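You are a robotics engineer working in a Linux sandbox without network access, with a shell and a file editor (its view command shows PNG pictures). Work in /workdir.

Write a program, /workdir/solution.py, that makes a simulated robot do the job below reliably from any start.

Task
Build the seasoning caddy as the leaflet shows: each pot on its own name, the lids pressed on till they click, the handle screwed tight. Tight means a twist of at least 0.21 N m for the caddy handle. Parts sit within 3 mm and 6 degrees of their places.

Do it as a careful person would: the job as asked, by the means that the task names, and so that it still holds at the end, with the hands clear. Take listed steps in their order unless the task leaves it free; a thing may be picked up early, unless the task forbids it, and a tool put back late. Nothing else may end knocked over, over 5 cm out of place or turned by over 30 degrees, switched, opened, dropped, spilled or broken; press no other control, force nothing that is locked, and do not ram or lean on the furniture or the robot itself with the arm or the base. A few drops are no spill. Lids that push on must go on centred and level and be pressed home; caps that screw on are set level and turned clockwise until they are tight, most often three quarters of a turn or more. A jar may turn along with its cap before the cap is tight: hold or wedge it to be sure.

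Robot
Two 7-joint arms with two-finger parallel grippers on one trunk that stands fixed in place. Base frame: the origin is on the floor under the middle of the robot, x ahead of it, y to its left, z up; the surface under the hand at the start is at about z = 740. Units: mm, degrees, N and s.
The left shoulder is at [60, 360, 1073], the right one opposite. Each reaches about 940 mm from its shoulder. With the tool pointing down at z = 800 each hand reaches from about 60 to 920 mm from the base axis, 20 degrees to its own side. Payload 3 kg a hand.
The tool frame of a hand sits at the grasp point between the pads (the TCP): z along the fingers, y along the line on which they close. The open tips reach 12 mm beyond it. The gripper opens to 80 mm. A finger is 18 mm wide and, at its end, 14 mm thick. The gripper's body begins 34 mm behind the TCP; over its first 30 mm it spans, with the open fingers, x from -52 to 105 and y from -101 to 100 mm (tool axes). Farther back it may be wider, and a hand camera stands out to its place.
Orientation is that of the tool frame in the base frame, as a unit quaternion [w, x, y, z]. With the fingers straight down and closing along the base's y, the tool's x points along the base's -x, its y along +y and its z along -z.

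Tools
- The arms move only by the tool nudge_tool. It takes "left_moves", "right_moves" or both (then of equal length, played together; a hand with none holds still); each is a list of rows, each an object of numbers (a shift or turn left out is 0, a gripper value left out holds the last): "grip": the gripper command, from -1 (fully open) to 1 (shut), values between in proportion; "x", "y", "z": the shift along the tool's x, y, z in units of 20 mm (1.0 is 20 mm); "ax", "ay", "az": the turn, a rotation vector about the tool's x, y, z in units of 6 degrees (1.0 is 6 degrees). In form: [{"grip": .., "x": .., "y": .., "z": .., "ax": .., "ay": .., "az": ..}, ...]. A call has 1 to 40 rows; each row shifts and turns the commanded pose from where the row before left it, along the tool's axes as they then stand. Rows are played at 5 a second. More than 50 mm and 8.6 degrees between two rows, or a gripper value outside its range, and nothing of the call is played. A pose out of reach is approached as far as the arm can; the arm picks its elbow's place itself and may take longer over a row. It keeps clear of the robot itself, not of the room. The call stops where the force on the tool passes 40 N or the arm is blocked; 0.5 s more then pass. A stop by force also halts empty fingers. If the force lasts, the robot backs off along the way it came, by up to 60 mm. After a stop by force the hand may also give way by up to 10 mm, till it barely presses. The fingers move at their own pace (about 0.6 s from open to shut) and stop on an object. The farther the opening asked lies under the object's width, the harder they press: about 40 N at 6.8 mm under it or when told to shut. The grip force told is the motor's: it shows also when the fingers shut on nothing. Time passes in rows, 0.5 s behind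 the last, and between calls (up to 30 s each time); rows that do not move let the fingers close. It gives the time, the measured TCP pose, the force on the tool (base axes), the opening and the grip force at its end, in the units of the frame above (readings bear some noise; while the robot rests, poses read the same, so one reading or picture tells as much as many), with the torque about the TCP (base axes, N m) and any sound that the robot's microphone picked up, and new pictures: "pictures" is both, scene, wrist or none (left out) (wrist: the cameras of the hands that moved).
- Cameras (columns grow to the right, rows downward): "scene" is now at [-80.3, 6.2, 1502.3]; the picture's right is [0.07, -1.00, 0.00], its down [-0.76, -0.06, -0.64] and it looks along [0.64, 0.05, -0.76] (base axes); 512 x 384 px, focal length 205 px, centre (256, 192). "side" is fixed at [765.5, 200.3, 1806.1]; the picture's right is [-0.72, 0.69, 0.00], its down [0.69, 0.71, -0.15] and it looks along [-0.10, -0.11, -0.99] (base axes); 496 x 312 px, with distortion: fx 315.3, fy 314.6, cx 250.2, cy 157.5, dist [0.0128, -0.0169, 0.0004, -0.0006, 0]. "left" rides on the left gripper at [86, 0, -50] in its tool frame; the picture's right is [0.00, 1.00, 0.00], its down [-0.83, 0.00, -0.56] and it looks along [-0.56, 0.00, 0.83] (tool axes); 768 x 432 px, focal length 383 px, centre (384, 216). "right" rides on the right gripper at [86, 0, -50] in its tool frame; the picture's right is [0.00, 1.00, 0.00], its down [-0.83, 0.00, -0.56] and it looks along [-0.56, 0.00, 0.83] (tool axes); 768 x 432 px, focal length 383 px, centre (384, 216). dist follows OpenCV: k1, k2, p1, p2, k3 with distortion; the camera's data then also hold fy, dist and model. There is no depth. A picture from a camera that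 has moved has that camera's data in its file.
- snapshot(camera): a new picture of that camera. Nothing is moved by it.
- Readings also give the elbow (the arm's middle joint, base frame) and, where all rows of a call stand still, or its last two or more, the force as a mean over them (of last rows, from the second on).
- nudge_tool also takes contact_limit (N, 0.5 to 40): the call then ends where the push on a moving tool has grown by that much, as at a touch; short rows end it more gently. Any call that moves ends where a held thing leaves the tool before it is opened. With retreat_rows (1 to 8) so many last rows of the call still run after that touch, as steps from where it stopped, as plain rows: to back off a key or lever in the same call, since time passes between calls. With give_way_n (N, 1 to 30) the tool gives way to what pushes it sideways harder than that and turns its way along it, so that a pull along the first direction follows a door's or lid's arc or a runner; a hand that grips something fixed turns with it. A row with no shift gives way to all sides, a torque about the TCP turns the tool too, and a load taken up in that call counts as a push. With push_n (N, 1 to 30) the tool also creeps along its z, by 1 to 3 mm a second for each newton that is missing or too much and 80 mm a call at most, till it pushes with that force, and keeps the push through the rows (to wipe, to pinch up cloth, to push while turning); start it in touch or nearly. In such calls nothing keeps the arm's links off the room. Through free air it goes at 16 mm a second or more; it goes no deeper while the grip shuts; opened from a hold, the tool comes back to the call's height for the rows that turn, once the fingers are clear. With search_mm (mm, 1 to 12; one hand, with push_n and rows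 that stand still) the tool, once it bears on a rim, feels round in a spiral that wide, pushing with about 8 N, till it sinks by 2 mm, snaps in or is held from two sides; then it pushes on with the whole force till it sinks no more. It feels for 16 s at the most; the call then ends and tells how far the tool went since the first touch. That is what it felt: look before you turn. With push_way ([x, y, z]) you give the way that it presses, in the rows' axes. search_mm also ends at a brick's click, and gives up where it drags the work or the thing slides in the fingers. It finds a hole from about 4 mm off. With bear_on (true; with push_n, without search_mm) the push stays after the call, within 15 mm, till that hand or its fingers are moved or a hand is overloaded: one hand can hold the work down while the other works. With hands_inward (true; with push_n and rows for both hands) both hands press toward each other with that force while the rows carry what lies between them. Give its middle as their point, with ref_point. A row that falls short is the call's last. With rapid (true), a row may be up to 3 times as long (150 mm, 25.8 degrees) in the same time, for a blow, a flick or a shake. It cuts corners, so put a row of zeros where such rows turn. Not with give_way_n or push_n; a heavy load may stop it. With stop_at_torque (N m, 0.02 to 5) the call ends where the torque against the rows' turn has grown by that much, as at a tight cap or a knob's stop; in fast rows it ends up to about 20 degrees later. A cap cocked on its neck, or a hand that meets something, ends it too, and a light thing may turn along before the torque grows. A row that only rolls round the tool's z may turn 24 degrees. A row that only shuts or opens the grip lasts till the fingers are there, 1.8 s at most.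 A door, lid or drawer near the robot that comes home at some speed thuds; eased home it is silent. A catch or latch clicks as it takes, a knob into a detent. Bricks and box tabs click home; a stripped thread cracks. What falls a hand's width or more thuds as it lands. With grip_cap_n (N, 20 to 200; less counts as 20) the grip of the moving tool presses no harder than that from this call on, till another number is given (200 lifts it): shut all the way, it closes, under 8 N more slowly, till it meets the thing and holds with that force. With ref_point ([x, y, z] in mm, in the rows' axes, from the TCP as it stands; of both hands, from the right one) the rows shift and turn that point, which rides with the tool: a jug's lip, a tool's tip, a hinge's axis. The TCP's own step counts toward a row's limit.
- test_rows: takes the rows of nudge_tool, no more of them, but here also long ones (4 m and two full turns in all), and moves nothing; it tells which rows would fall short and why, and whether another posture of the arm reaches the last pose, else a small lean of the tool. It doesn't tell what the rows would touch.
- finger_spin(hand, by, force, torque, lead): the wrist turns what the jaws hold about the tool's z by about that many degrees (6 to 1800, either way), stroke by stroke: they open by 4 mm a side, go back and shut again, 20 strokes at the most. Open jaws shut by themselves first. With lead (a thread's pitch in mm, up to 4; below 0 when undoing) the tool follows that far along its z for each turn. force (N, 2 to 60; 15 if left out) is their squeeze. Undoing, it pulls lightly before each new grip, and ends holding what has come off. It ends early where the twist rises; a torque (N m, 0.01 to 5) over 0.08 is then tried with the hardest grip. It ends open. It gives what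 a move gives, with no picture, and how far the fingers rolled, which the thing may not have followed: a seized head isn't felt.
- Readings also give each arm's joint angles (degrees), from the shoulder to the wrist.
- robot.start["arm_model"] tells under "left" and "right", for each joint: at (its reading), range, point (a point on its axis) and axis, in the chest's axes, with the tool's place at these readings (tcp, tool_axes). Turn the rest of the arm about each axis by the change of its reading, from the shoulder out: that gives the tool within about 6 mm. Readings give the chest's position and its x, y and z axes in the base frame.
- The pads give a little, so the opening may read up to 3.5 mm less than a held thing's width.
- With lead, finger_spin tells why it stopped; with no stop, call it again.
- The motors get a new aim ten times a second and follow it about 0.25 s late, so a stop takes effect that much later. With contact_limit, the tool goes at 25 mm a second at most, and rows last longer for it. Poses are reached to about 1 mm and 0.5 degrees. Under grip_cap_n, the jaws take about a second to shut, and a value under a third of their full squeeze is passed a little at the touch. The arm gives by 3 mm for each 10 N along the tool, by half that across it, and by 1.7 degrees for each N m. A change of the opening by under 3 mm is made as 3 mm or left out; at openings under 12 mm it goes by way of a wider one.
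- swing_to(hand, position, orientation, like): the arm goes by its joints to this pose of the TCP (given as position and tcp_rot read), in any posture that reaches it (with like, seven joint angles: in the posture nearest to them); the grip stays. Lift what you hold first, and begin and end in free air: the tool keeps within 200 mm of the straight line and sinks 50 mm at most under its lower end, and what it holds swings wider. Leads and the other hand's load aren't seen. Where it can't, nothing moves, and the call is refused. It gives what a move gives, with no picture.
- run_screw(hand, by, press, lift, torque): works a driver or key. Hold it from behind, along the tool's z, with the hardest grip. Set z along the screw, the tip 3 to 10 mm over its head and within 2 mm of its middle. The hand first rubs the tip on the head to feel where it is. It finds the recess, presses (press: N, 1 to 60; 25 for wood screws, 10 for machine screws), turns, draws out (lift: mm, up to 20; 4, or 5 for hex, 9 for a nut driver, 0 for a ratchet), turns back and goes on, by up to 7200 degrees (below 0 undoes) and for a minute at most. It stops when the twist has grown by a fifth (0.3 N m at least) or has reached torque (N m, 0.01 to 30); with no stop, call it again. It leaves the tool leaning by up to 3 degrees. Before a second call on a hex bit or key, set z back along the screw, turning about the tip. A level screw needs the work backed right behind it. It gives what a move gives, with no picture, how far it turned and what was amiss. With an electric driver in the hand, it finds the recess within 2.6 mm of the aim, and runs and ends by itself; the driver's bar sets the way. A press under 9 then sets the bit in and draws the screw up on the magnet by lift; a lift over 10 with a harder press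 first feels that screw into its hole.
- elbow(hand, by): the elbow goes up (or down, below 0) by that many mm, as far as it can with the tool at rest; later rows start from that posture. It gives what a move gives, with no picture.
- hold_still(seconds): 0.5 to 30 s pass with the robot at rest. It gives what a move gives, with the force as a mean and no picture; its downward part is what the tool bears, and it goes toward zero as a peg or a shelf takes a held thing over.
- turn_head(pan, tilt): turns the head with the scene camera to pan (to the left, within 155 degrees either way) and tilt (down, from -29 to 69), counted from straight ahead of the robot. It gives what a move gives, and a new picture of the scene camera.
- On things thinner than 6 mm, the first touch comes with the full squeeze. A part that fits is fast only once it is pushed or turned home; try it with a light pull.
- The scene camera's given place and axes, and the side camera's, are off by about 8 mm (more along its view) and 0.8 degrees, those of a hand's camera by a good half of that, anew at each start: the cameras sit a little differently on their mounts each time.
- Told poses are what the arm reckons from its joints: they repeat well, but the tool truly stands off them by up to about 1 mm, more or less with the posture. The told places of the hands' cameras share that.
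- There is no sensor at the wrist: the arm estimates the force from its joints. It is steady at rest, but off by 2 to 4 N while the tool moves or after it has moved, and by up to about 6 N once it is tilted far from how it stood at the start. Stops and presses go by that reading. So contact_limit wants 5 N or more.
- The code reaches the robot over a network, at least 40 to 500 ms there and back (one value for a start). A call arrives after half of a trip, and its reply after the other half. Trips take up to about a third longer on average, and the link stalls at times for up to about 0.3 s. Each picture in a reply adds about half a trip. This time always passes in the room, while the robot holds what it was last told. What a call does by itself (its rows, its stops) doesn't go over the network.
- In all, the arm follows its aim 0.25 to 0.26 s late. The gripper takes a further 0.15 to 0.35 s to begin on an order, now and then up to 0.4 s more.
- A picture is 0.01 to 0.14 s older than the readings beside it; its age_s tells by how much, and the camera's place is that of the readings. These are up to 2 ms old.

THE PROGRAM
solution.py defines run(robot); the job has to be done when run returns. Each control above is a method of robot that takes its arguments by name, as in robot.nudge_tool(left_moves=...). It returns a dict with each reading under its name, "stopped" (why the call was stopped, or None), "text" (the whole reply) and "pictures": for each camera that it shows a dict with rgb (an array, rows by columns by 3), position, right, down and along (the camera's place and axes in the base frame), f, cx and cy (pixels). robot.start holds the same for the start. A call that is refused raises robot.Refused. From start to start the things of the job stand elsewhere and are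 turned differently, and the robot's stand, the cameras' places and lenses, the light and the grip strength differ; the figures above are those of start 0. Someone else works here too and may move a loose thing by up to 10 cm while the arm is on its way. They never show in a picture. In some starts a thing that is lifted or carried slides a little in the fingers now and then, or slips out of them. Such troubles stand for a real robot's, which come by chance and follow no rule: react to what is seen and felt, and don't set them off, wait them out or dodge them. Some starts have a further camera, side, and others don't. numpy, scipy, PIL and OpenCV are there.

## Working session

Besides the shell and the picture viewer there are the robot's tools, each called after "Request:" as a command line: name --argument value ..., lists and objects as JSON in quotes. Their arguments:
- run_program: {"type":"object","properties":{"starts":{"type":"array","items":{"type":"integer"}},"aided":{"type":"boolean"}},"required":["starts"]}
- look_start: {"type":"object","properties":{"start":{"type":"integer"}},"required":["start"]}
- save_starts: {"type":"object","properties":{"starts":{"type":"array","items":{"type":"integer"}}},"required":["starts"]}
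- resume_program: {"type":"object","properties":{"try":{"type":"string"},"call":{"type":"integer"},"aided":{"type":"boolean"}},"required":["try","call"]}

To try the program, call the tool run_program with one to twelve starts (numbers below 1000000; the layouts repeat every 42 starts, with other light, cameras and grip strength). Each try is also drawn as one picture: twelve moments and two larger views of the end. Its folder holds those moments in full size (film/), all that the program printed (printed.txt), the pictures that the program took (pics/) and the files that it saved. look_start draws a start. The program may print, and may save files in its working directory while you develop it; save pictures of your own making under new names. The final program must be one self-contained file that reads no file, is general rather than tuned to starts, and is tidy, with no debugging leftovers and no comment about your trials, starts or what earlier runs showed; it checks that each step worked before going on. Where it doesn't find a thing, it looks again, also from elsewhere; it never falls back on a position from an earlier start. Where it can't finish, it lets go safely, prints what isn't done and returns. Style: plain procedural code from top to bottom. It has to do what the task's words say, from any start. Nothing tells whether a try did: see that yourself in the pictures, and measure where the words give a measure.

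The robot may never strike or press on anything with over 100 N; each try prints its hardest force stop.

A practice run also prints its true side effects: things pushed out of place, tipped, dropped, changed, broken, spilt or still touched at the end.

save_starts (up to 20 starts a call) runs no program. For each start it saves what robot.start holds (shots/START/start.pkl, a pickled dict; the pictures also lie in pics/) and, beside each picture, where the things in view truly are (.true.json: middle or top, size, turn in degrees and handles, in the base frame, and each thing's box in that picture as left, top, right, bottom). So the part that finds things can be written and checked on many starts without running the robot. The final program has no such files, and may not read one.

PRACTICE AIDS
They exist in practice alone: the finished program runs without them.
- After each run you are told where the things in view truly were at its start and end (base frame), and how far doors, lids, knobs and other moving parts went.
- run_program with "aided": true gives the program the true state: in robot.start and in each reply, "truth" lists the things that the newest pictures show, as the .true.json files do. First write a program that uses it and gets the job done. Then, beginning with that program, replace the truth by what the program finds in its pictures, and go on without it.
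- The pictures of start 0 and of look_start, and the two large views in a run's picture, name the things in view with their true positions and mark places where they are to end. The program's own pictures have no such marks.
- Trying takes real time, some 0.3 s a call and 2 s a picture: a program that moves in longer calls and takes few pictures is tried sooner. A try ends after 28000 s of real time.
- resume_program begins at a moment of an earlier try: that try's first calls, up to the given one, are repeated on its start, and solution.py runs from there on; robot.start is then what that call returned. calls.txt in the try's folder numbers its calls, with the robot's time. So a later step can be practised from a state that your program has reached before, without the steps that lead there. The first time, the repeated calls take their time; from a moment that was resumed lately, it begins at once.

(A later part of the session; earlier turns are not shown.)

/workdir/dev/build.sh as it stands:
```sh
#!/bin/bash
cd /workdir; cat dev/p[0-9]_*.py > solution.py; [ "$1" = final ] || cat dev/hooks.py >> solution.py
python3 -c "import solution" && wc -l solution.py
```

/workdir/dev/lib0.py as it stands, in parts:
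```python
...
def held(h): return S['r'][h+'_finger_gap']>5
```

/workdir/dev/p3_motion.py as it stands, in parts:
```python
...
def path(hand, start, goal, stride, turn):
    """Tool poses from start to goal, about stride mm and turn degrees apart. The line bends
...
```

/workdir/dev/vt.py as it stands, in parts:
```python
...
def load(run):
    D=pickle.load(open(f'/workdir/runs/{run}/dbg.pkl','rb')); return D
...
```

```bash
cd /workdir/dev; sed -i 's/\btrial\b/step/g' p1_vision.py; sed -i 's/\btrial\b/spot/g' p4_steps.py; sed -n '/^def measure(/,$p' p1_vision.py; cd ..; dev/build.sh final
```

```text
def measure(name, guess, views, scene, spread, search=8.0):
    """Fit a part's outline to views. spread: how far its shifts and turns may be off.

    Gives the pose and the share of the visible outline that lies on edges of the pictures.
    """
    pivot = pose((0, 0, 0 if name == "base" else GRIPS[kind(name)][0].height))

    def placed(step):
        return guess @ pivot @ small_step(step) @ np.linalg.inv(pivot)

    def misses(step):
        frame = placed(step)
        return np.concatenate([((project(view, transform(frame, points)) - found) * normals).sum(1)
                               for view, (points, found, normals, _) in zip(views, matches)])

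    def residuals(step):
        softened = np.arcsinh(misses(step) * 8 / window)
        return np.r_[weight * softened * np.sqrt(40 / len(weight)), step / spread]

    values = np.zeros(6)
    for window, shift in ((8, search), (5, 0), (3, 0), (3, 0)):
        matches = [match_edges(name, placed(values), view, scene, window, shift) for view in views]
        weight = np.concatenate([match[3] for match in matches])
        if len(weight) < 20:
            return guess, 0.0
        values = least_squares(residuals, values, method="lm", max_nfev=150).x
    return placed(values), np.mean((abs(misses(values)) < 1.5) & (weight > 0.4))
1568 solution.py
```

Request:
run_program --starts '[1000,1001,1002,1003,1004,1005,1006,1007,1008,1009]' --aided false

```text
start 1000: the program ran to its end; ended at 821 s after 514 calls; force stops 0; side effects: none; picture: runs/044_start1000/film.png
truly, at the start (base frame, mm): caddy base middle [723.0, 0.0, 766.0], turned -92.0 degrees; caddy well plate middle [634.0, -198.0, 755.0], turned -89.0 degrees; chilli seasoning pot middle [833.0, 258.0, 775.0], turned 116.0 degrees; sugar seasoning pot middle [535.0, 44.0, 775.0], turned -88.0 degrees; peanut seasoning pot middle [461.0, 194.0, 775.0], turned 10.0 degrees; herb seasoning pot middle [562.0, 304.0, 775.0], turned -110.0 degrees; seasoning pot lid middle [805.0, 148.0, 754.0], turned -100.0 degrees; seasoning pot lid middle [742.0, 229.0, 754.0], turned -176.0 degrees; seasoning pot lid middle [464.0, -101.0, 754.0], turned -6.0 degrees; seasoning pot lid middle [783.0, -162.0, 754.0], turned -130.0 degrees; caddy handle middle [746.0, -492.0, 754.0], turned -87.0 degrees; wooden plate rest middle [625.0, -261.0, 747.0], turned -98.0 degrees; wooden peg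 stand middle [729.0, -433.0, 751.0], turned -55.0 degrees; caddy leaflet middle [951.0, -19.0, 873.0], turned -91.0 degrees
truly, at the end (base frame, mm): caddy base middle [724.0, -3.0, 766.0], turned -92.0 degrees; caddy well plate middle [724.0, -3.0, 777.0], turned -92.0 degrees; chilli seasoning pot middle [682.0, 39.0, 782.0], turned 97.0 degrees; sugar seasoning pot middle [681.0, -45.0, 782.0], turned -87.0 degrees; peanut seasoning pot middle [768.0, 37.0, 782.0], turned 23.0 degrees; herb seasoning pot middle [764.0, -46.0, 782.0], turned -29.0 degrees; seasoning pot lid middle [681.0, -45.0, 824.0], turned -147.0 degrees; seasoning pot lid middle [768.0, 37.0, 824.0], turned 169.0 degrees; seasoning pot lid middle [682.0, 39.0, 824.0], turned 17.0 degrees; seasoning pot lid middle [764.0, -46.0, 824.0], turned -76.0 degrees; caddy handle middle [724.0, -3.0, 837.0], turned 3.0 degrees; wooden plate rest middle [626.0, -261.0, 747.0], turned -98.0 degrees
The caddy is built.

start 1001: the program ran to its end; ended at 1702 s after 1189 calls; force stops 1, the hardest at 40 N; side effects: none; picture: runs/044_start1001/film.png
truly, at the start (base frame, mm): caddy base middle [696.0, 33.0, 766.0], turned -88.0 degrees; caddy well plate middle [441.0, -142.0, 741.0], turned 114.0 degrees; chilli seasoning pot middle [514.0, 167.0, 775.0], turned 130.0 degrees; sugar seasoning pot middle [676.0, 365.0, 775.0], turned -2.0 degrees; peanut seasoning pot middle [447.0, 310.0, 775.0], turned 179.0 degrees; herb seasoning pot middle [814.0, 400.0, 775.0], turned -164.0 degrees; seasoning pot lid middle [533.0, 39.0, 754.0], turned -117.0 degrees; seasoning pot lid middle [661.0, 191.0, 754.0], turned -141.0 degrees; seasoning pot lid middle [807.0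, -384.0, 754.0], turned 12.0 degrees; seasoning pot lid middle [879.0, -206.0, 754.0], turned -127.0 degrees; caddy handle middle [802.0, -233.0, 754.0], turned 3.0 degrees; wooden peg stand middle [620.0, -355.0, 751.0], turned -90.0 degrees; wooden plate rest middle [729.0, -157.0, 747.0], turned -96.0 degrees
truly, at the end (base frame, mm): caddy base middle [695.0, 32.0, 766.0], turned -88.0 degrees; caddy well plate middle [696.0, 33.0, 777.0], turned 92.0 degrees; chilli seasoning pot middle [652.0, 73.0, 782.0], turned 45.0 degrees; sugar seasoning pot middle [655.0, -11.0, 782.0], turned -19.0 degrees; peanut seasoning pot middle [736.0, 77.0, 782.0], turned 119.0 degrees; herb seasoning pot middle [739.0, -8.0, 782.0], turned 164.0 degrees; seasoning pot lid middle [655.0, -11.0, 824.0], turned -126.0 degrees; seasoning pot lid middle [736.0, 77.0, 824.0], turned -118.0 degrees; seasoning pot lid middle [739.0, -8.0, 824.0], turned 41.0 degrees; seasoning pot lid middle [652.0, 73.0, 824.0], turned -146.0 degrees; caddy handle middle [695.0, 32.0, 837.0], turned -108.0 degrees; wooden peg stand middle [620.0, -355.0, 751.0], turned -90.0 degrees
The caddy is built.

start 1002: the program ran to its end; ended at 977 s after 621 calls; force stops 0; side effects: none; picture: runs/044_start1002/film.png
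truly, at the start (base frame, mm): caddy base middle [531.0, 7.0, 766.0], turned -114.0 degrees; caddy well plate middle [630.0, -220.0, 755.0], turned -90.0 degrees; chilli seasoning pot middle [655.0, 377.0, 775.0], turned -68.0 degrees; sugar seasoning pot middle [875.0, 307.0, 775.0], turned -37.0 degrees; peanut seasoning pot middle [722.0, 239.0, 775.0], turned -94.0 degrees; herb seasoning pot middle [483.0, 195.0, 775.0], turned 58.0 degrees; seasoning pot lid middle [748.0, -21.0, 754.0], turned 124.0 degrees; seasoning pot lid middle [615.0, 226.0, 754.0], turned 59.0 degrees; seasoning pot lid middle [756.0, -368.0, 754.0], turned 162.0 degrees; seasoning pot lid middle [777.0, -229.0, 754.0], turned 40.0 degrees; caddy handle middle [543.0, -374.0, 754.0], turned 23.0 degrees; wooden plate rest middle [630.0, -220.0, 747.0], turned -90.0 degrees; wooden peg stand middle [620.0, -355.0, 751.0], turned -90.0 degrees
truly, at the end (base frame, mm): caddy base middle [531.0, 7.0, 766.0], turned -114.0 degrees; caddy well plate middle [531.0, 7.0, 777.0], turned -114.0 degrees; chilli seasoning pot middle [510.0, 62.0, 782.0], turned -103.0 degrees; sugar seasoning pot middle [475.0, -16.0, 782.0], turned -14.0 degrees; peanut seasoning pot middle [587.0, 29.0, 782.0], turned -115.0 degrees; herb seasoning pot middle [552.0, -50.0, 782.0], turned 10.0 degrees; seasoning pot lid middle [510.0, 62.0, 824.0], turned 142.0 degrees; seasoning pot lid middle [475.0, -16.0, 824.0], turned 31.0 degrees; seasoning pot lid middle [552.0, -50.0, 824.0], turned -165.0 degrees; seasoning pot lid middle [587.0, 29.0, 824.0], turned 65.0 degrees; caddy handle middle [531.0, 7.0, 837.0], turned -78.0 degrees; wooden peg stand middle [620.0, -355.0, 751.0], turned -90.0 degrees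; wooden plate rest middle [629.0, -220.0, 747.0], turned -90.0 degrees
The caddy is built.

start 1003: the program ran to its end; ended at 856 s after 528 calls; force stops 0; side effects: none; picture: runs/044_start1003/film.png
truly, at the start (base frame, mm): caddy base middle [682.0, 5.0, 766.0], turned 168.0 degrees; caddy well plate middle [586.0, -218.0, 755.0], turned -91.0 degrees; chilli seasoning pot middle [724.0, 282.0, 775.0], turned 40.0 degrees; sugar seasoning pot middle [458.0, 300.0, 775.0], turned -112.0 degrees; peanut seasoning pot middle [503.0, 6.0, 775.0], turned 120.0 degrees; herb seasoning pot middle [590.0, 394.0, 775.0], turned 117.0 degrees; seasoning pot lid middle [735.0, 155.0, 754.0], turned 19.0 degrees; seasoning pot lid middle [597.0, 175.0, 754.0], turned -120.0 degrees; seasoning pot lid middle [741.0, -171.0, 754.0], turned 89.0 degrees; seasoning pot lid middle [740.0, -248.0, 754.0], turned 109.0 degrees; caddy handle middle [751.0, -358.0, 754.0], turned 67.0 degrees; wooden plate rest middle [586.0, -218.0, 747.0], turned -91.0 degrees; wooden peg stand middle [666.0, -381.0, 751.0], turned -86.0 degrees
truly, at the end (base frame, mm): caddy base middle [682.0, 5.0, 766.0], turned 168.0 degrees; caddy well plate middle [682.0, 5.0, 777.0], turned -102.0 degrees; chilli seasoning pot middle [732.0, 38.0, 782.0], turned 22.0 degrees; sugar seasoning pot middle [651.0, 55.0, 782.0], turned -131.0 degrees; peanut seasoning pot middle [715.0, -46.0, 782.0], turned 150.0 degrees; herb seasoning pot middle [633.0, -27.0, 782.0], turned 139.0 degrees; seasoning pot lid middle [732.0, 38.0, 824.0], turned 70.0 degrees; seasoning pot lid middle [633.0, -27.0, 824.0], turned -151.0 degrees; seasoning pot lid middle [651.0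, 55.0, 824.0], turned 78.0 degrees; seasoning pot lid middle [715.0, -46.0, 824.0], turned 124.0 degrees; caddy handle middle [682.0, 5.0, 837.0], turned 72.0 degrees; wooden plate rest middle [589.0, -215.0, 747.0], turned -91.0 degrees; wooden peg stand middle [666.0, -381.0, 751.0], turned -86.0 degrees
The caddy is built.

start 1004: the program ran to its end; ended at 857 s after 547 calls; force stops 0; side effects: none; picture: runs/044_start1004/film.png
truly, at the start (base frame, mm): caddy base middle [480.0, 87.0, 766.0], turned -137.0 degrees; caddy well plate middle [563.0, -151.0, 755.0], turned -101.0 degrees; chilli seasoning pot middle [670.0, 310.0, 775.0], turned 46.0 degrees; sugar seasoning pot middle [766.0, 274.0, 775.0], turned 45.0 degrees; peanut seasoning pot middle [731.0, 23.0, 775.0], turned -74.0 degrees; herb seasoning pot middle [785.0, 150.0, 775.0], turned 144.0 degrees; seasoning pot lid middle [864.0, 469.0, 754.0], turned 63.0 degrees; seasoning pot lid middle [680.0, 155.0, 754.0], turned 68.0 degrees; seasoning pot lid middle [766.0, -234.0, 754.0], turned 166.0 degrees; seasoning pot lid middle [821.0, -29.0, 754.0], turned -124.0 degrees; caddy handle middle [599.0, -351.0, 754.0], turned -132.0 degrees; wooden plate rest middle [610.0, -159.0, 747.0], turned -98.0 degrees; wooden peg stand middle [638.0, -323.0, 751.0], turned -117.0 degrees
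truly, at the end (base frame, mm): caddy base middle [481.0, 91.0, 766.0], turned -137.0 degrees; caddy well plate middle [481.0, 92.0, 777.0], turned -47.0 degrees; chilli seasoning pot middle [482.0, 151.0, 782.0], turned 25.0 degrees; sugar seasoning pot middle [422.0, 95.0, 782.0], turned 46.0 degrees; peanut seasoning pot middle [541.0, 89.0, 782.0], turned -61.0 degrees; herb seasoning pot middle [480.0, 33.0, 782.0], turned -115.0 degrees; seasoning pot lid middle [480.0, 33.0, 824.0], turned -178.0 degrees; seasoning pot lid middle [482.0, 151.0, 824.0], turned 60.0 degrees; seasoning pot lid middle [541.0, 89.0, 824.0], turned -161.0 degrees; seasoning pot lid middle [422.0, 95.0, 824.0], turned 114.0 degrees; caddy handle middle [481.0, 91.0, 837.0], turned -69.0 degrees; wooden peg stand middle [638.0, -323.0, 751.0], turned -117.0 degrees
The caddy is built.

start 1005: the program ran to its end; ended at 1266 s after 838 calls; force stops 0; side effects: none; picture: runs/044_start1005/film.png
truly, at the start (base frame, mm): caddy base middle [564.0, 5.0, 766.0], turned -4.0 degrees; caddy well plate middle [618.0, -213.0, 755.0], turned -85.0 degrees; chilli seasoning pot middle [796.0, 316.0, 775.0], turned 141.0 degrees; sugar seasoning pot middle [694.0, 183.0, 775.0], turned 139.0 degrees; peanut seasoning pot middle [793.0, 147.0, 775.0], turned -129.0 degrees; herb seasoning pot middle [659.0, 300.0, 775.0], turned -136.0 degrees; seasoning pot lid middle [524.0, 205.0, 754.0], turned 91.0 degrees; seasoning pot lid middle [498.0, 326.0, 754.0], turned 54.0 degrees; seasoning pot lid middle [750.0, -71.0, 754.0], turned -169.0 degrees; seasoning pot lid middle [899.0, -224.0, 754.0], turned 18.0 degrees; caddy handle middle [722.0, -454.0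, 754.0], turned -98.0 degrees; wooden plate rest middle [618.0, -213.0, 747.0], turned -85.0 degrees; wooden peg stand middle [674.0, -400.0, 751.0], turned -67.0 degrees
truly, at the end (base frame, mm): caddy base middle [564.0, 5.0, 766.0], turned -4.0 degrees; caddy well plate middle [565.0, 6.0, 777.0], turned -94.0 degrees; chilli seasoning pot middle [519.0, -34.0, 782.0], turned -31.0 degrees; sugar seasoning pot middle [605.0, -38.0, 782.0], turned 101.0 degrees; peanut seasoning pot middle [525.0, 51.0, 782.0], turned -142.0 degrees; herb seasoning pot middle [609.0, 45.0, 782.0], turned -146.0 degrees; seasoning pot lid middle [605.0, -38.0, 824.0], turned 73.0 degrees; seasoning pot lid middle [525.0, 51.0, 824.0], turned 25.0 degrees; seasoning pot lid middle [609.0, 45.0, 824.0], turned -155.0 degrees; seasoning pot lid middle [519.0, -34.0, 824.0], turned 119.0 degrees; caddy handle middle [564.0, 5.0, 837.0], turned 152.0 degrees; wooden peg stand middle [674.0, -400.0, 751.0], turned -67.0 degrees; wooden plate rest middle [617.0, -214.0, 747.0], turned -84.0 degrees
The caddy is built.

start 1006: the program ran to its end; ended at 1298 s after 680 calls; force stops 0; side effects: none; picture: runs/044_start1006/film.png
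truly, at the start (base frame, mm): caddy base middle [666.0, 127.0, 766.0], turned -86.0 degrees; caddy well plate middle [477.0, -96.0, 754.0], turned 86.0 degrees; chilli seasoning pot middle [749.0, 524.0, 775.0], turned 46.0 degrees; sugar seasoning pot middle [788.0, 336.0, 775.0], turned 0.0 degrees; peanut seasoning pot middle [501.0, 380.0, 775.0], turned -177.0 degrees; herb seasoning pot middle [595.0, 398.0, 775.0], turned 88.0 degrees; seasoning pot lid middle [472.0, 165.0, 754.0], turned 42.0 degrees; seasoning pot lid middle [664.0, 284.0, 754.0], turned -125.0 degrees; seasoning pot lid middle [815.0, 180.0, 754.0], turned -91.0 degrees; seasoning pot lid middle [895.0, -210.0, 754.0], turned -128.0 degrees; caddy handle middle [759.0, -194.0, 754.0], turned 8.0 degrees; wooden plate rest middle [564.0, -91.0, 747.0], turned -75.0 degrees; wooden peg stand middle [620.0, -255.0, 751.0], turned -90.0 degrees
truly, at the end (base frame, mm): caddy base middle [666.0, 127.0, 766.0], turned -86.0 degrees; caddy well plate middle [666.0, 128.0, 777.0], turned 94.0 degrees; chilli seasoning pot middle [620.0, 166.0, 782.0], turned 94.0 degrees; sugar seasoning pot middle [627.0, 82.0, 782.0], turned -8.0 degrees; peanut seasoning pot middle [706.0, 173.0, 782.0], turned 108.0 degrees; herb seasoning pot middle [712.0, 89.0, 782.0], turned 61.0 degrees; seasoning pot lid middle [627.0, 82.0, 824.0], turned 28.0 degrees; seasoning pot lid middle [706.0, 173.0, 824.0], turned -89.0 degrees; seasoning pot lid middle [712.0, 89.0, 824.0], turned -101.0 degrees; seasoning pot lid middle [620.0, 166.0, 824.0], turned -140.0 degrees; caddy handle middle [666.0, 127.0, 837.0], turned -69.0 degrees; wooden peg stand middle [620.0, -255.0, 751.0], turned -90.0 degrees
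The caddy is built.

start 1007: the program ran to its end; ended at 643 s after 355 calls; force stops 0; side effects: none; picture: runs/044_start1007/film.png
truly, at the start (base frame, mm): caddy base middle [712.0, 11.0, 766.0], turned 92.0 degrees; caddy well plate middle [465.0, -224.0, 741.0], turned 100.0 degrees; chilli seasoning pot middle [550.0, 232.0, 775.0], turned 15.0 degrees; sugar seasoning pot middle [919.0, 304.0, 775.0], turned 13.0 degrees; peanut seasoning pot middle [572.0, 122.0, 775.0], turned -7.0 degrees; herb seasoning pot middle [684.0, 371.0, 775.0], turned 82.0 degrees; seasoning pot lid middle [695.0, 271.0, 754.0], turned 21.0 degrees; seasoning pot lid middle [768.0, 178.0, 754.0], turned -38.0 degrees; seasoning pot lid middle [782.0, -192.0, 754.0], turned 32.0 degrees; seasoning pot lid middle [501.0, -78.0, 754.0], turned 168.0 degrees; caddy handle middle [683.0, -456.0, 754.0], turned -35.0 degrees; wooden plate rest middle [630.0, -220.0, 747.0], turned -90.0 degrees; wooden peg stand middle [659.0, -382.0, 751.0], turned -88.0 degrees; caddy leaflet middle [943.0, 17.0, 873.0], turned -89.0 degrees
truly, at the end (base frame, mm): caddy base middle [711.0, 12.0, 766.0], turned 92.0 degrees; caddy well plate middle [711.0, 12.0, 777.0], turned 92.0 degrees; chilli seasoning pot middle [756.0, -29.0, 782.0], turned 120.0 degrees; sugar seasoning pot middle [979.0, 304.0, 775.0], turned 14.0 degrees; peanut seasoning pot middle [671.0, -32.0, 782.0], turned -22.0 degrees; herb seasoning pot middle [666.0, 52.0, 782.0], turned 39.0 degrees; seasoning pot lid middle [695.0, 271.0, 754.0], turned 21.0 degrees; seasoning pot lid middle [768.0, 178.0, 754.0], turned -38.0 degrees; seasoning pot lid middle [782.0, -192.0, 754.0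], turned 32.0 degrees; seasoning pot lid middle [501.0, -78.0, 754.0], turned 168.0 degrees; caddy handle middle [683.0, -456.0, 754.0], turned -35.0 degrees; wooden peg stand middle [659.0, -382.0, 751.0], turned -88.0 degrees; wooden plate rest middle [630.0, -220.0, 747.0], turned -90.0 degrees
Not done: sugar pot, lid 1, lid 2, lid 3, lid 4, handle

start 1008: the program ran to its end; ended at 865 s after 555 calls; force stops 0; side effects: none; picture: runs/044_start1008/film.png
truly, at the start (base frame, mm): caddy base middle [723.0, 199.0, 766.0], turned 13.0 degrees; caddy well plate middle [530.0, -132.0, 755.0], turned -103.0 degrees; chilli seasoning pot middle [541.0, 439.0, 775.0], turned -151.0 degrees; sugar seasoning pot middle [792.0, 414.0, 775.0], turned 5.0 degrees; peanut seasoning pot middle [513.0, 175.0, 775.0], turned -124.0 degrees; herb seasoning pot middle [694.0, 454.0, 775.0], turned 140.0 degrees; seasoning pot lid middle [517.0, 303.0, 754.0], turned 15.0 degrees; seasoning pot lid middle [487.0, 38.0, 754.0], turned 6.0 degrees; seasoning pot lid middle [703.0, -332.0, 754.0], turned 89.0 degrees; seasoning pot lid middle [713.0, -170.0, 754.0], turned 39.0 degrees; caddy handle middle [387.0, -83.0, 754.0], turned 106.0 degrees; wooden plate rest middle [538.0, -164.0, 747.0], turned -89.0 degrees; wooden peg stand middle [620.0, -305.0, 751.0], turned -90.0 degrees
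truly, at the end (base frame, mm): caddy base middle [724.0, 200.0, 766.0], turned 13.0 degrees; caddy well plate middle [724.0, 200.0, 777.0], turned -77.0 degrees; chilli seasoning pot middle [692.0, 150.0, 782.0], turned -163.0 degrees; sugar seasoning pot middle [774.0, 168.0, 782.0], turned -15.0 degrees; peanut seasoning pot middle [673.0, 233.0, 782.0], turned -129.0 degrees; herb seasoning pot middle [757.0, 251.0, 782.0], turned -177.0 degrees; seasoning pot lid middle [774.0, 168.0, 824.0], turned 7.0 degrees; seasoning pot lid middle [757.0, 251.0, 824.0], turned 34.0 degrees; seasoning pot lid middle [673.0, 233.0, 824.0], turned 35.0 degrees; seasoning pot lid middle [692.0, 150.0, 824.0], turned -25.0 degrees; caddy handle middle [724.0, 200.0, 837.0], turned 37.0 degrees; wooden peg stand middle [620.0, -305.0, 751.0], turned -90.0 degrees; wooden plate rest middle [537.0, -164.0, 747.0], turned -88.0 degrees
The caddy is built.

start 1009: the program ran to its end; ended at 831 s after 541 calls; force stops 0; side effects: none; picture: runs/044_start1009/film.png
truly, at the start (base frame, mm): caddy base middle [507.0, 41.0, 766.0], turned -162.0 degrees; caddy well plate middle [683.0, -265.0, 755.0], turned -91.0 degrees; chilli seasoning pot middle [737.0, 235.0, 775.0], turned -59.0 degrees; sugar seasoning pot middle [795.0, 96.0, 775.0], turned -77.0 degrees; peanut seasoning pot middle [491.0, 203.0, 775.0], turned -59.0 degrees; herb seasoning pot middle [681.0, -25.0, 775.0], turned 100.0 degrees; seasoning pot lid middle [615.0, 261.0, 754.0], turned -159.0 degrees; seasoning pot lid middle [666.0, -127.0, 754.0], turned 91.0 degrees; seasoning pot lid middle [545.0, -196.0, 754.0], turned 10.0 degrees; seasoning pot lid middle [714.0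, -554.0, 754.0], turned 147.0 degrees; caddy handle middle [738.0, -462.0, 754.0], turned 125.0 degrees; wooden plate rest middle [683.0, -265.0, 747.0], turned -91.0 degrees; wooden peg stand middle [620.0, -455.0, 751.0], turned -90.0 degrees; caddy leaflet middle [954.0, -70.0, 873.0], turned -90.0 degrees
truly, at the end (base frame, mm): caddy base middle [507.0, 41.0, 766.0], turned -162.0 degrees; caddy well plate middle [508.0, 41.0, 777.0], turned -72.0 degrees; chilli seasoning pot middle [534.0, 94.0, 782.0], turned -108.0 degrees; sugar seasoning pot middle [454.0, 67.0, 782.0], turned -94.0 degrees; peanut seasoning pot middle [561.0, 15.0, 782.0], turned -74.0 degrees; herb seasoning pot middle [482.0, -12.0, 782.0], turned 135.0 degrees; seasoning pot lid middle [454.0, 67.0, 824.0], turned -170.0 degrees; seasoning pot lid middle [534.0, 94.0, 824.0], turned 113.0 degrees; seasoning pot lid middle [482.0, -12.0, 824.0], turned 17.0 degrees; seasoning pot lid middle [561.0, 15.0, 824.0], turned -159.0 degrees; caddy handle middle [507.0, 41.0, 837.0], turned -160.0 degrees; wooden peg stand middle [620.0, -455.0, 751.0], turned -90.0 degrees
The caddy is built.
```

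View /workdir/runs/044_start1007/film.png

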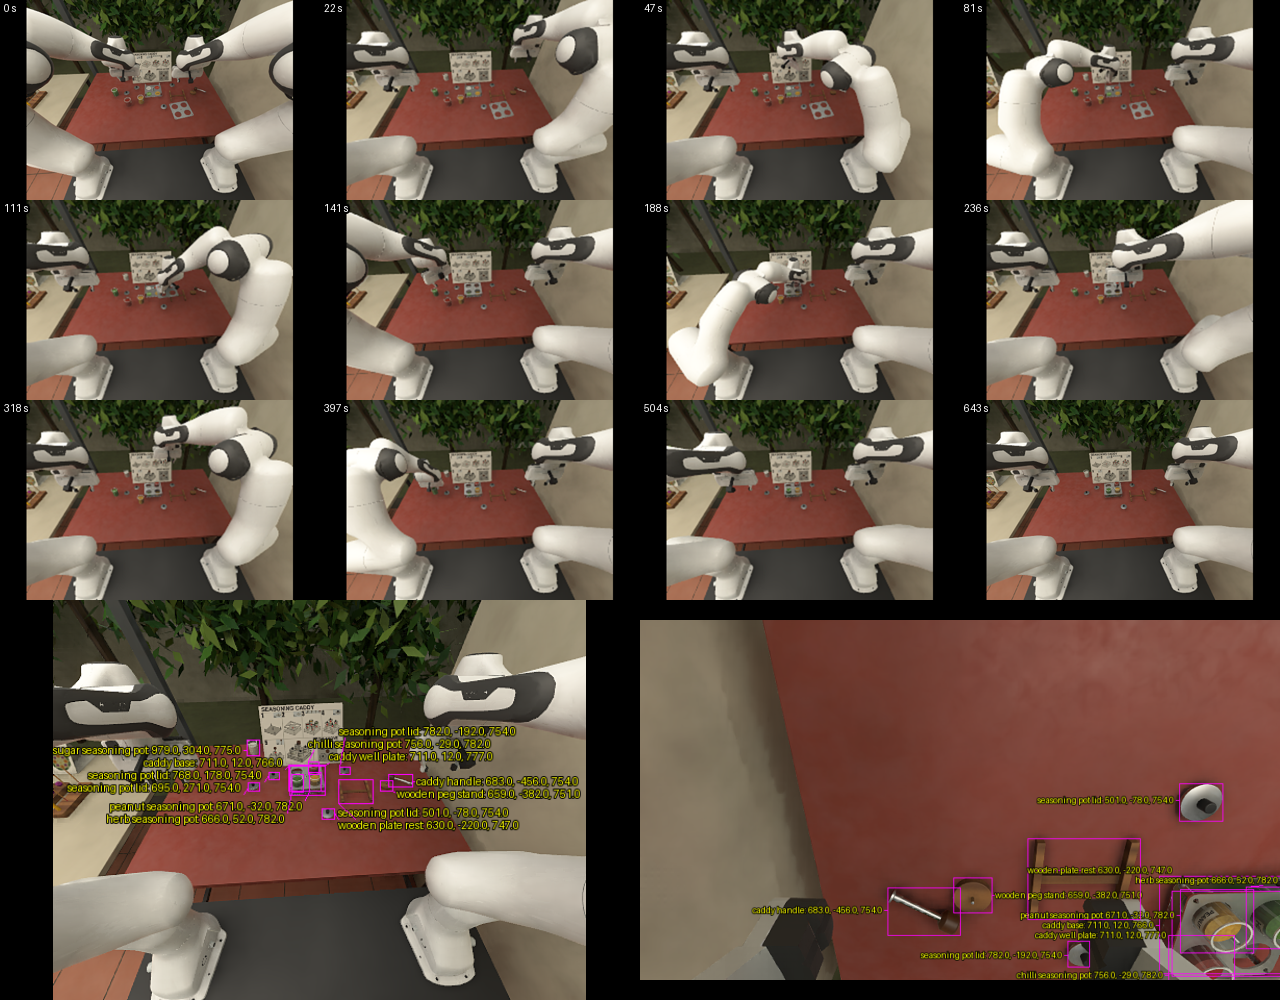

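```bash
cd /workdir; cp solution.py dev/final_v1.py; head -c 600 runs/044_start1007/calls.txt; echo; cut -c1-160 runs/044_start1007/calls.txt | sed -n 50,125p; ls runs/044_start1007/pics | head -80 | tr '\n' ' '
```

```text
1 0.8 s nudge_tool
2 2.3 s swing_to
3 3.7 s swing_to
4 3.9 s snapshot
5 6.0 s swing_to
6 6.2 s snapshot
7 8.6 s swing_to
8 8.8 s snapshot
9 11.1 s swing_to
10 11.2 s snapshot
11 12.3 s nudge_tool
12 13.5 s nudge_tool
13 16.2 s swing_to
14 16.4 s snapshot
15 19.2 s swing_to
16 19.3 s snapshot
17 21.8 s swing_to
18 22.0 s snapshot
19 25.0 s swing_to
20 25.2 s snapshot
21 30.7 s swing_to
22 32.0 s nudge_tool
23 32.2 s snapshot
24 34.3 s nudge_tool
25 36.2 s nudge_tool
26 37.2 s nudge_tool
27 37.4 s snapshot
28 39.5 s nudge_tool
29 41.4 s nudge_tool
30 41.5 s snapshot
31 43.7 s nudge_tool
32 45.5 
50 89.1 s nudge_tool
51 89.3 s snapshot
52 90.5 s nudge_tool
53 91.4 s nudge_tool
54 92.2 s nudge_tool
55 97.3 s nudge_tool
56 100.3 s nudge_tool
57 101.2 s nudge_tool
58 103.0 s nudge_tool
59 104.9 s nudge_tool
60 105.0 s snapshot
61 107.8 s nudge_tool
62 110.7 s nudge_tool
63 112.8 s nudge_tool
64 112.9 s snapshot
65 114.6 s nudge_tool
66 116.1 s nudge_tool
67 116.9 s nudge_tool
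68 117.8 s nudge_tool
69 121.3 s nudge_tool
70 122.2 s nudge_tool
71 123.4 s nudge_tool
72 125.3 s nudge_tool
73 126.8 s nudge_tool
74 127.0 s snapshot
75 131.5 s nudge_tool
76 132.9 s nudge_tool
77 136.8 s swing_to
78 140.6 s swing_to
79 142.0 s nudge_tool
80 142.2 s snapshot
81 143.4 s nudge_tool
82 144.2 s nudge_tool
83 145.1 s nudge_tool
84 148.6 s nudge_tool
85 151.1 s nudge_tool
86 153.3 s nudge_tool
87 155.2 s nudge_tool
88 155.4 s snapshot
89 157.3 s nudge_tool
90 159.6 s nudge_tool
91 161.8 s nudge_tool
92 162.0 s snapshot
93 163.4 s nudge_tool
94 164.9 s nudge_tool
95 165.8 s nudge_tool
96 166.7 s nudge_tool
97 169.7 s nudge_tool
98 171.0 s nudge_tool
99 171.1 s snapshot
100 172.6 s nudge_tool
101 173.8 s nudge_tool
102 174.7 s nudge_tool
103 175.6 s nudge_tool
104 178.7 s nudge_tool
105 179.7 s nudge_tool
106 180.6 s nudge_tool
107 181.5 s nudge_tool
108 187.9 s nudge_tool
109 188.8 s nudge_tool
110 190.0 s nudge_tool
111 191.9 s nudge_tool
112 193.2 s nudge_tool
113 193.3 s snapshot
114 197.3 s nudge_tool
115 198.8 s nudge_tool
116 200.7 s swing_to
117 202.3 s nudge_tool
118 202.5 s snapshot
119 203.7 s nudge_tool
120 204.6 s nudge_tool
121 205.5 s nudge_tool
122 208.8 s nudge_tool
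123 211.2 s nudge_tool
124 212.9 s nudge_tool
125 214.6 s nudge_tool
000_left.json 000_left.png 000_right.json 000_right.png 000_scene.json 000_scene.png 000_side.json 000_side.png 004_left.json 004_left.png 007_left.json 007_left.png 009_left.json 009_left.png 012_left.json 012_left.png 017_right.json 017_right.png 019_right.json 019_right.png 022_right.json 022_right.png 024_right.json 024_right.png 028_right.json 028_right.png 033_right.json 033_right.png 037_right.json 037_right.png 040_right.json 040_right.png 047_left.json 047_left.png 051_left.json 051_left.png 053_left.json 053_left.png 056_left.json 056_left.png 064_right.json 064_right.png 075_right.json 075_right.png 080_right.json 080_right.png 092_right.json 092_right.png 100_left.json 100_left.png 109_left.json 109_left.png 114_left.json 114_left.png 122_left.json 122_left.png 138_left.json 138_left.png 144_left.json 144_left.png 157_left.json 157_left.png 160_left.json 160_left.png 162_left.json 162_left.png 164_left.json 164_left.png 169_right.json 169_right.png 171_right.json 171_right.png 173_right.json 173_right.png 175_right.json 175_right.png 179_right.json 179_right.png 181_right.json 181_right.png 
```

```bash
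cd /workdir; sed -n 125,185p runs/044_start1007/calls.txt | tr '\n' ';'; echo; python3 - <<'EOF'
import json,glob,cv2,numpy as np
ims=[]
for f in sorted(glob.glob('runs/044_start1007/pics/*_left.json')):
    d=json.load(open(f)); n=int(f.split('/')[-1][:3])
    if 120<n<170:
        print(n,np.round(d['position']),np.round(d['along'],2),[k for k in d])
        im=cv2.imread(f[:-4]+'png')[::-1,::-1].copy(); cv2.putText(im,str(n),(5,25),0,1,(0,255,255),2); ims.append(cv2.resize(im,None,fx=.8,fy=.8))
cv2.imwrite('dev/m.png',np.vstack([np.hstack(ims[1:3]),np.hstack(ims[3:5])]))
EOF
```

```text
125 214.6 s nudge_tool;126 216.4 s nudge_tool;127 217.3 s nudge_tool;128 219.0 s nudge_tool;129 222.1 s swing_to;130 222.2 s snapshot;131 224.3 s swing_to;132 224.5 s snapshot;133 227.0 s swing_to;134 227.2 s snapshot;135 230.2 s swing_to;136 230.3 s snapshot;137 231.6 s nudge_tool;138 233.6 s nudge_tool;139 236.5 s swing_to;140 236.7 s snapshot;141 238.7 s swing_to;142 238.9 s snapshot;143 241.4 s swing_to;144 241.6 s snapshot;145 243.9 s swing_to;146 244.0 s snapshot;147 259.6 s nudge_tool;148 262.3 s swing_to;149 262.4 s snapshot;150 265.2 s swing_to;151 265.4 s snapshot;152 267.9 s swing_to;153 269.5 s nudge_tool;154 269.6 s snapshot;155 271.9 s swing_to;156 272.0 s snapshot;157 273.8 s nudge_tool;158 275.3 s nudge_tool;159 278.0 s swing_to;160 278.2 s snapshot;161 281.0 s swing_to;162 281.2 s snapshot;163 282.9 s swing_to;164 283.1 s snapshot;165 285.2 s swing_to;166 285.4 s snapshot;167 300.8 s nudge_tool;168 303.1 s swing_to;169 303.3 s snapshot;170 306.1 s swing_to;171 306.3 s snapshot;172 308.1 s swing_to;173 308.3 s snapshot;174 311.3 s swing_to;175 311.5 s snapshot;176 312.5 s nudge_tool;177 313.6 s nudge_tool;178 315.4 s swing_to;179 315.6 s snapshot;180 317.8 s swing_to;181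 318.0 s snapshot;182 319.7 s swing_to;183 319.9 s snapshot;184 322.3 s swing_to;185 322.5 s snapshot;
122 [675.  17. 933.] [ 0.61 -0.34 -0.72] ['position', 'right', 'down', 'along', 'f', 'cx', 'cy', 'age_s']
138 [674.  19. 916.] [ 0.61 -0.34 -0.72] ['position', 'right', 'down', 'along', 'f', 'cx', 'cy', 'age_s']
144 [839. 359. 874.] [ 0.75 -0.5  -0.44] ['position', 'right', 'down', 'along', 'f', 'cx', 'cy', 'age_s']
157 [ 328.   65. 1137.] [ 0.44  0.   -0.9 ] ['position', 'right', 'down', 'along', 'f', 'cx', 'cy', 'age_s']
160 [ 541.   85. 1126.] [ 0.56 -0.   -0.83] ['position', 'right', 'down', 'along', 'f', 'cx', 'cy', 'age_s']
162 [ 535.  354. 1125.] [ 0.56 -0.   -0.83] ['position', 'right', 'down', 'along', 'f', 'cx', 'cy', 'age_s']
164 [ 286.  335. 1134.] [ 0.47  0.   -0.88] ['position', 'right', 'down', 'along', 'f', 'cx', 'cy', 'age_s']
```

View /workdir/dev/m.png

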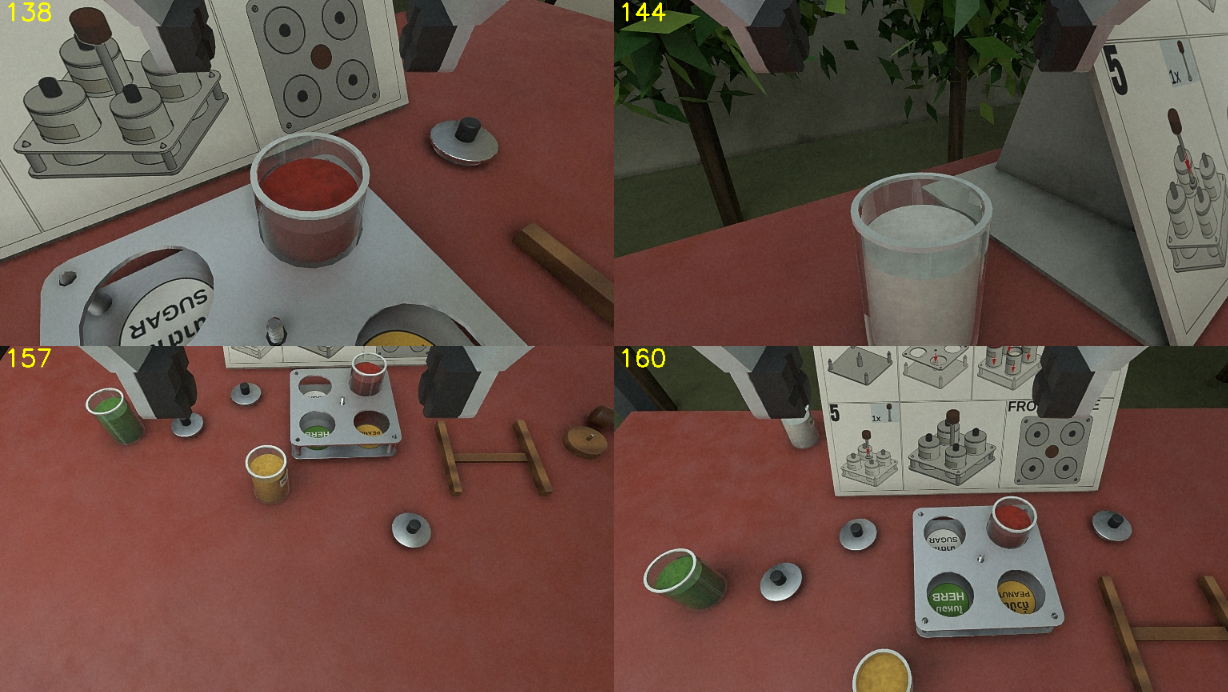

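```bash
cd /workdir/dev; cat > t25.py <<'EOF'
import os,pickle,numpy as np
tot=0
for run in sorted(os.listdir('../runs')):
    f=f'../runs/{run}/dbg.pkl'
    if not os.path.exists(f) or int(run[:3])<31: continue
    try: D=pickle.load(open(f,'rb'))
    except Exception as e: continue
    V=D['views']
    if not V or not V[0].get('truth'): continue
    tot+=1
    first={}; lids=[]; held=set(); out=[]
    for i,v in enumerate(V):
        if v.get('held'): held.add(v['held'][0].split()[0])
        for t in v['truth'] or []:
            n=t['name']; c=np.array(t['centre'])
            if 'wooden' in n or 'leaflet' in n: continue
            if 'lid' in n:
                if c[2]>756: continue
                if i<16:
                    if all(np.linalg.norm(c-l)>8 for l in lids): lids.append(c)
                elif all(np.linalg.norm(c-l)>8 for l in lids):
                    if not any(w.get('held') and 'lid' in w['held'][0] for w in V[max(0,i-3):i]):
                        l=min(lids,key=lambda l:np.linalg.norm(c-l)); out.append(f'lid v{i} {l[:2].round()} {(c-l)[:2].round()}')
                    lids.append(c)
                continue
            k='plate' if 'well' in n else n.split()[-1] if 'caddy' in n else n.split()[0]
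            if k not in first: first[k]=c
            elif k not in held and np.linalg.norm((c-first[k])[:2])>15:
                out.append(f'{k} v{i} {first[k][:2].round()} {(c-first[k]).round()}'); first[k]=c
    if out: print(run[:3],run[9:],*out,sep=' | ')
print(tot)
EOF
python3 t25.py
```

```text
031 | 44 | handle v50 [ 674. -143.] [-235.  -97.   -6.] | handle v80 [ 439. -240.] [15.  8.  0.] | handle v100 [ 454. -232.] [-154.   72.    0.] | handle v102 [ 300. -160.] [64. -1. 44.]
031 | 57 | handle v74 [ 778. -413.] [-239.  412.   44.]
031 | 62 | plate v17 [ 815. -266.] [-22. -58.   0.] | lid v27 [ 790. -100.] [10. -5.]
031 | 65 | handle v62 [ 799. -276.] [-258.  195.   44.]
031 | 71 | handle v18 [ 459. -257.] [ 40. 496.  -8.] | chilli v26 [766. -95.] [-68. -24.   0.] | handle v73 [499. 239.] [ 68. 101.  44.]
035 | 36 | herb v57 [483. 195.] [ 2. 20.  0.]
037 | 117 | peanut v28 [530. 231.] [-72.  16.   0.] | handle v81 [ 789. -255.] [-269.  177.   44.]
037 | 55 | chilli v20 [380. 180.] [-39.  43.   0.] | chilli v21 [341. 223.] [-14.  16.   0.]
037 | 70 | plate v17 [ 469. -145.] [18. 51.  0.]
037 | 86 | handle v72 [ 674. -143.] [-190.  -37.   38.]
039 | 48 | herb v28 [833. 361.] [24. 24.  0.] | herb v29 [857. 385.] [47. 45.  0.] | handle v75 [ 798. -418.] [-298.  339.   44.]
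039 | 55 | handle v84 [ 528. -444.] [ -6. 606.  44.]
039 | 70 | plate v17 [ 469. -145.] [-46. -55.   0.] | handle v73 [ 594. -431.] [-94. 349.   0.] | handle v75 [500. -82.] [-61.  83.  44.]
039 | 72 | handle v69 [ 759. -491.] [-236.  590.    0.] | handle v71 [523.  99.] [ 17. -61.  44.]
039 | 83 | chilli v21 [550. 232.] [ 84. -49.   0.] | handle v101 [ 683. -456.] [-144.  608.   44.]
040 | 49 | handle v64 [ 651. -149.] [-150.  231.   43.]
040 | 51 | handle v64 [ 779. -231.] [-239.  152.   44.]
040 | 57 | handle v82 [ 778. -413.] [-238.  332.   44.]
040 | 60 | handle v74 [ 490. -203.] [134. 421.   0.] | handle v76 [624. 218.] [-84. -18.  44.]
040 | 61 | handle v64 [ 821. -208.] [-280.  107.   44.]
040 | 62 | handle v20 [612. -17.] [-174.  -64.    0.] | handle v66 [438. -81.] [ 66. -17.  44.]
040 | 63 | sugar v38 [801. 202.] [-40.  82.   0.] | handle v81 [796. -54.] [-54. -66.  44.]
040 | 68 | handle v63 [ 874. -379.] [-332.  119.   44.]
041 | 127 | handle v64 [ 738. -462.] [-17. 419.  44.]
041 | 129 | handle v62 [ 704. -419.] [-207.  441.   39.]
041 | 130 | handle v62 [ 642. -341.] [-141.  219.   44.]
041 | 134 | handle v72 [ 808. -430.] [-287.  151.   44.]
041 | 136 | handle v64 [ 481. -342.] [-42. 343.   0.] | handle v66 [439.   1.] [ 103. -119.   44.]
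041 | 137 | sugar v29 [725. 384.] [70. 72.  0.] | handle v73 [ 538. -469.] [  5. 607.  44.]
041 | 138 | herb v20 [697. 183.] [-8. 20.  0.] | herb v21 [689. 203.] [-30.  67.   0.] | handle v71 [ 842. -425.] [-421.  426.   44.]
041 | 140 | handle v63 [ 730. -430.] [-249.  564.   44.]
041 | 142 | handle v71 [ 533. -227.] [-13. 307.  44.]
041 | 143 | peanut v20 [805. -87.] [-13. -40.   0.] | handle v71 [ 680. -501.] [28. 46.  0.] | handle v81 [ 708. -455.] [-266.  374.   44.]
042 | 148 | handle v62 [ 687. -549.] [-210.  228.   44.]
042 | 149 | handle v65 [ 799. -276.] [-258.  196.   44.]
042 | 150 | handle v92 [ 624. -499.] [-205.  421.   44.]
042 | 151 | handle v64 [ 449. -325.] [-17.   4.   0.] | handle v74 [ 432. -321.] [  6. 321.  44.]
042 | 153 | handle v86 [ 612. -345.] [-89. 520.  44.]
042 | 155 | handle v18 [ 459. -257.] [ -40. -124.   -8.] | peanut v30 [ 445. -139.] [-58.  46.   0.] | handle v82 [ 419. -381.] [303. 379.  44.]
042 | 158 | handle v64 [ 778. -370.] [-338.  311.   44.]
042 | 160 | handle v62 [ 746. -492.] [-264.  333.   44.]
042 | 161 | handle v122 [ 802. -233.] [-260.   89.   44.]
043 | 126 | handle v71 [387. -83.] [156.  85.  44.]
043 | 131 | handle v62 [ 560. -421.] [-57. 399.  44.]
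043 | 157 | handle v64 [ 818. -240.] [-277.  399.    0.] | handle v66 [541. 159.] [-62. -97.  44.]
043 | 159 | handle v67 [ 789. -256.] [-269.  178.   44.]
043 | 162 | handle v72 [ 543. -374.] [196. 314.  44.]
043 | 163 | handle v62 [ 751. -357.] [-230.  136.   44.]
043 | 164 | peanut v21 [731.  23.] [-83.  24.   0.] | handle v81 [ 599. -351.] [36.  8.  3.] | handle v91 [ 635. -343.] [102. 363.  -3.] | handle v93 [737.  20.] [-255. -160.   44.]
043 | 165 | peanut v28 [793. 147.] [-52.  81.   0.] | handle v73 [ 722. -454.] [-341.  334.   44.]
043 | 166 | handle v64 [ 759. -193.] [-299.  233.   44.]
64
```

```bash
cd /workdir/dev; cat data.py | head -40; ls ../shots/0 ../shots/0/pics; python3 -c "
import json;d=json.load(open('../shots/0/pics/000_scene.true.json'));print(str(d)[:900])"
```

```text
import pickle,glob,json,numpy as np,os
def shots():
    for d in sorted(glob.glob('/workdir/shots/*'),key=lambda s:int(s.split('/')[-1])):
        st=pickle.load(open(d+'/start.pkl','rb')); th={}
        for f in glob.glob(d+'/pics/*.true.json'):
            for t in json.load(open(f))['things']: th[t['name'],tuple(t['centre'])]=t
        yield int(d.split('/')[-1]),st,list(th.values())
def logs(pat='/workdir/runs/014_*'):
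    for d in sorted(glob.glob(pat)):
        L=pickle.load(open(d+'/log.pkl','rb')); th={}
        for p in L:
            for t in p['truth'] or []: th[t['name'],tuple(t['centre'])]=t
        yield d.split('start')[-1],L,list(th.values())
../shots/0:
pics
start.pkl

../shots/0/pics:
000_left.json
000_left.png
000_left.true.json
000_right.json
000_right.png
000_right.true.json
000_scene.json
000_scene.png
000_scene.true.json
000_side.json
000_side.png
000_side.true.json
{'time_s': 0.0, 'things': [{'name': 'caddy base', 'centre': [723.0, 199.0, 766.0], 'size': [168.0, 168.0, 52.0], 'yaw': 13.0, 'tilt': 0, 'foot_top_z': [740.0, 792.0], 'box': [215, 151, 248, 179]}, {'name': 'caddy well plate', 'centre': [530.0, -132.0, 755.0], 'size': [168.0, 168.0, 3.0], 'yaw': -103.0, 'tilt': 0, 'foot_top_z': [754.0, 757.0], 'box': [273, 182, 315, 217]}, {'name': 'chilli seasoning pot', 'centre': [541.0, 440.0, 775.0], 'size': [54.0, 54.0, 70.0], 'yaw': -150.0, 'tilt': 0, 'foot_top_z': [740.0, 810.0], 'box': [166, 175, 182, 193]}, {'name': 'sugar seasoning pot', 'centre': [791.0, 414.0, 775.0], 'size': [54.0, 54.0, 70.0], 'yaw': 5.0, 'tilt': 0, 'foot_top_z': [740.0, 810.0], 'box': [189, 150, 197, 159]}, {'name': 'peanut seasoning pot', 'centre': [513.0, 175.0, 775.0], 'size': [54.0, 54.0, 70.0], 'yaw': -124.0, 'tilt': 0, 'foot_top_z': [740.0, 810.0], 'box': [221, 184, 2
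```

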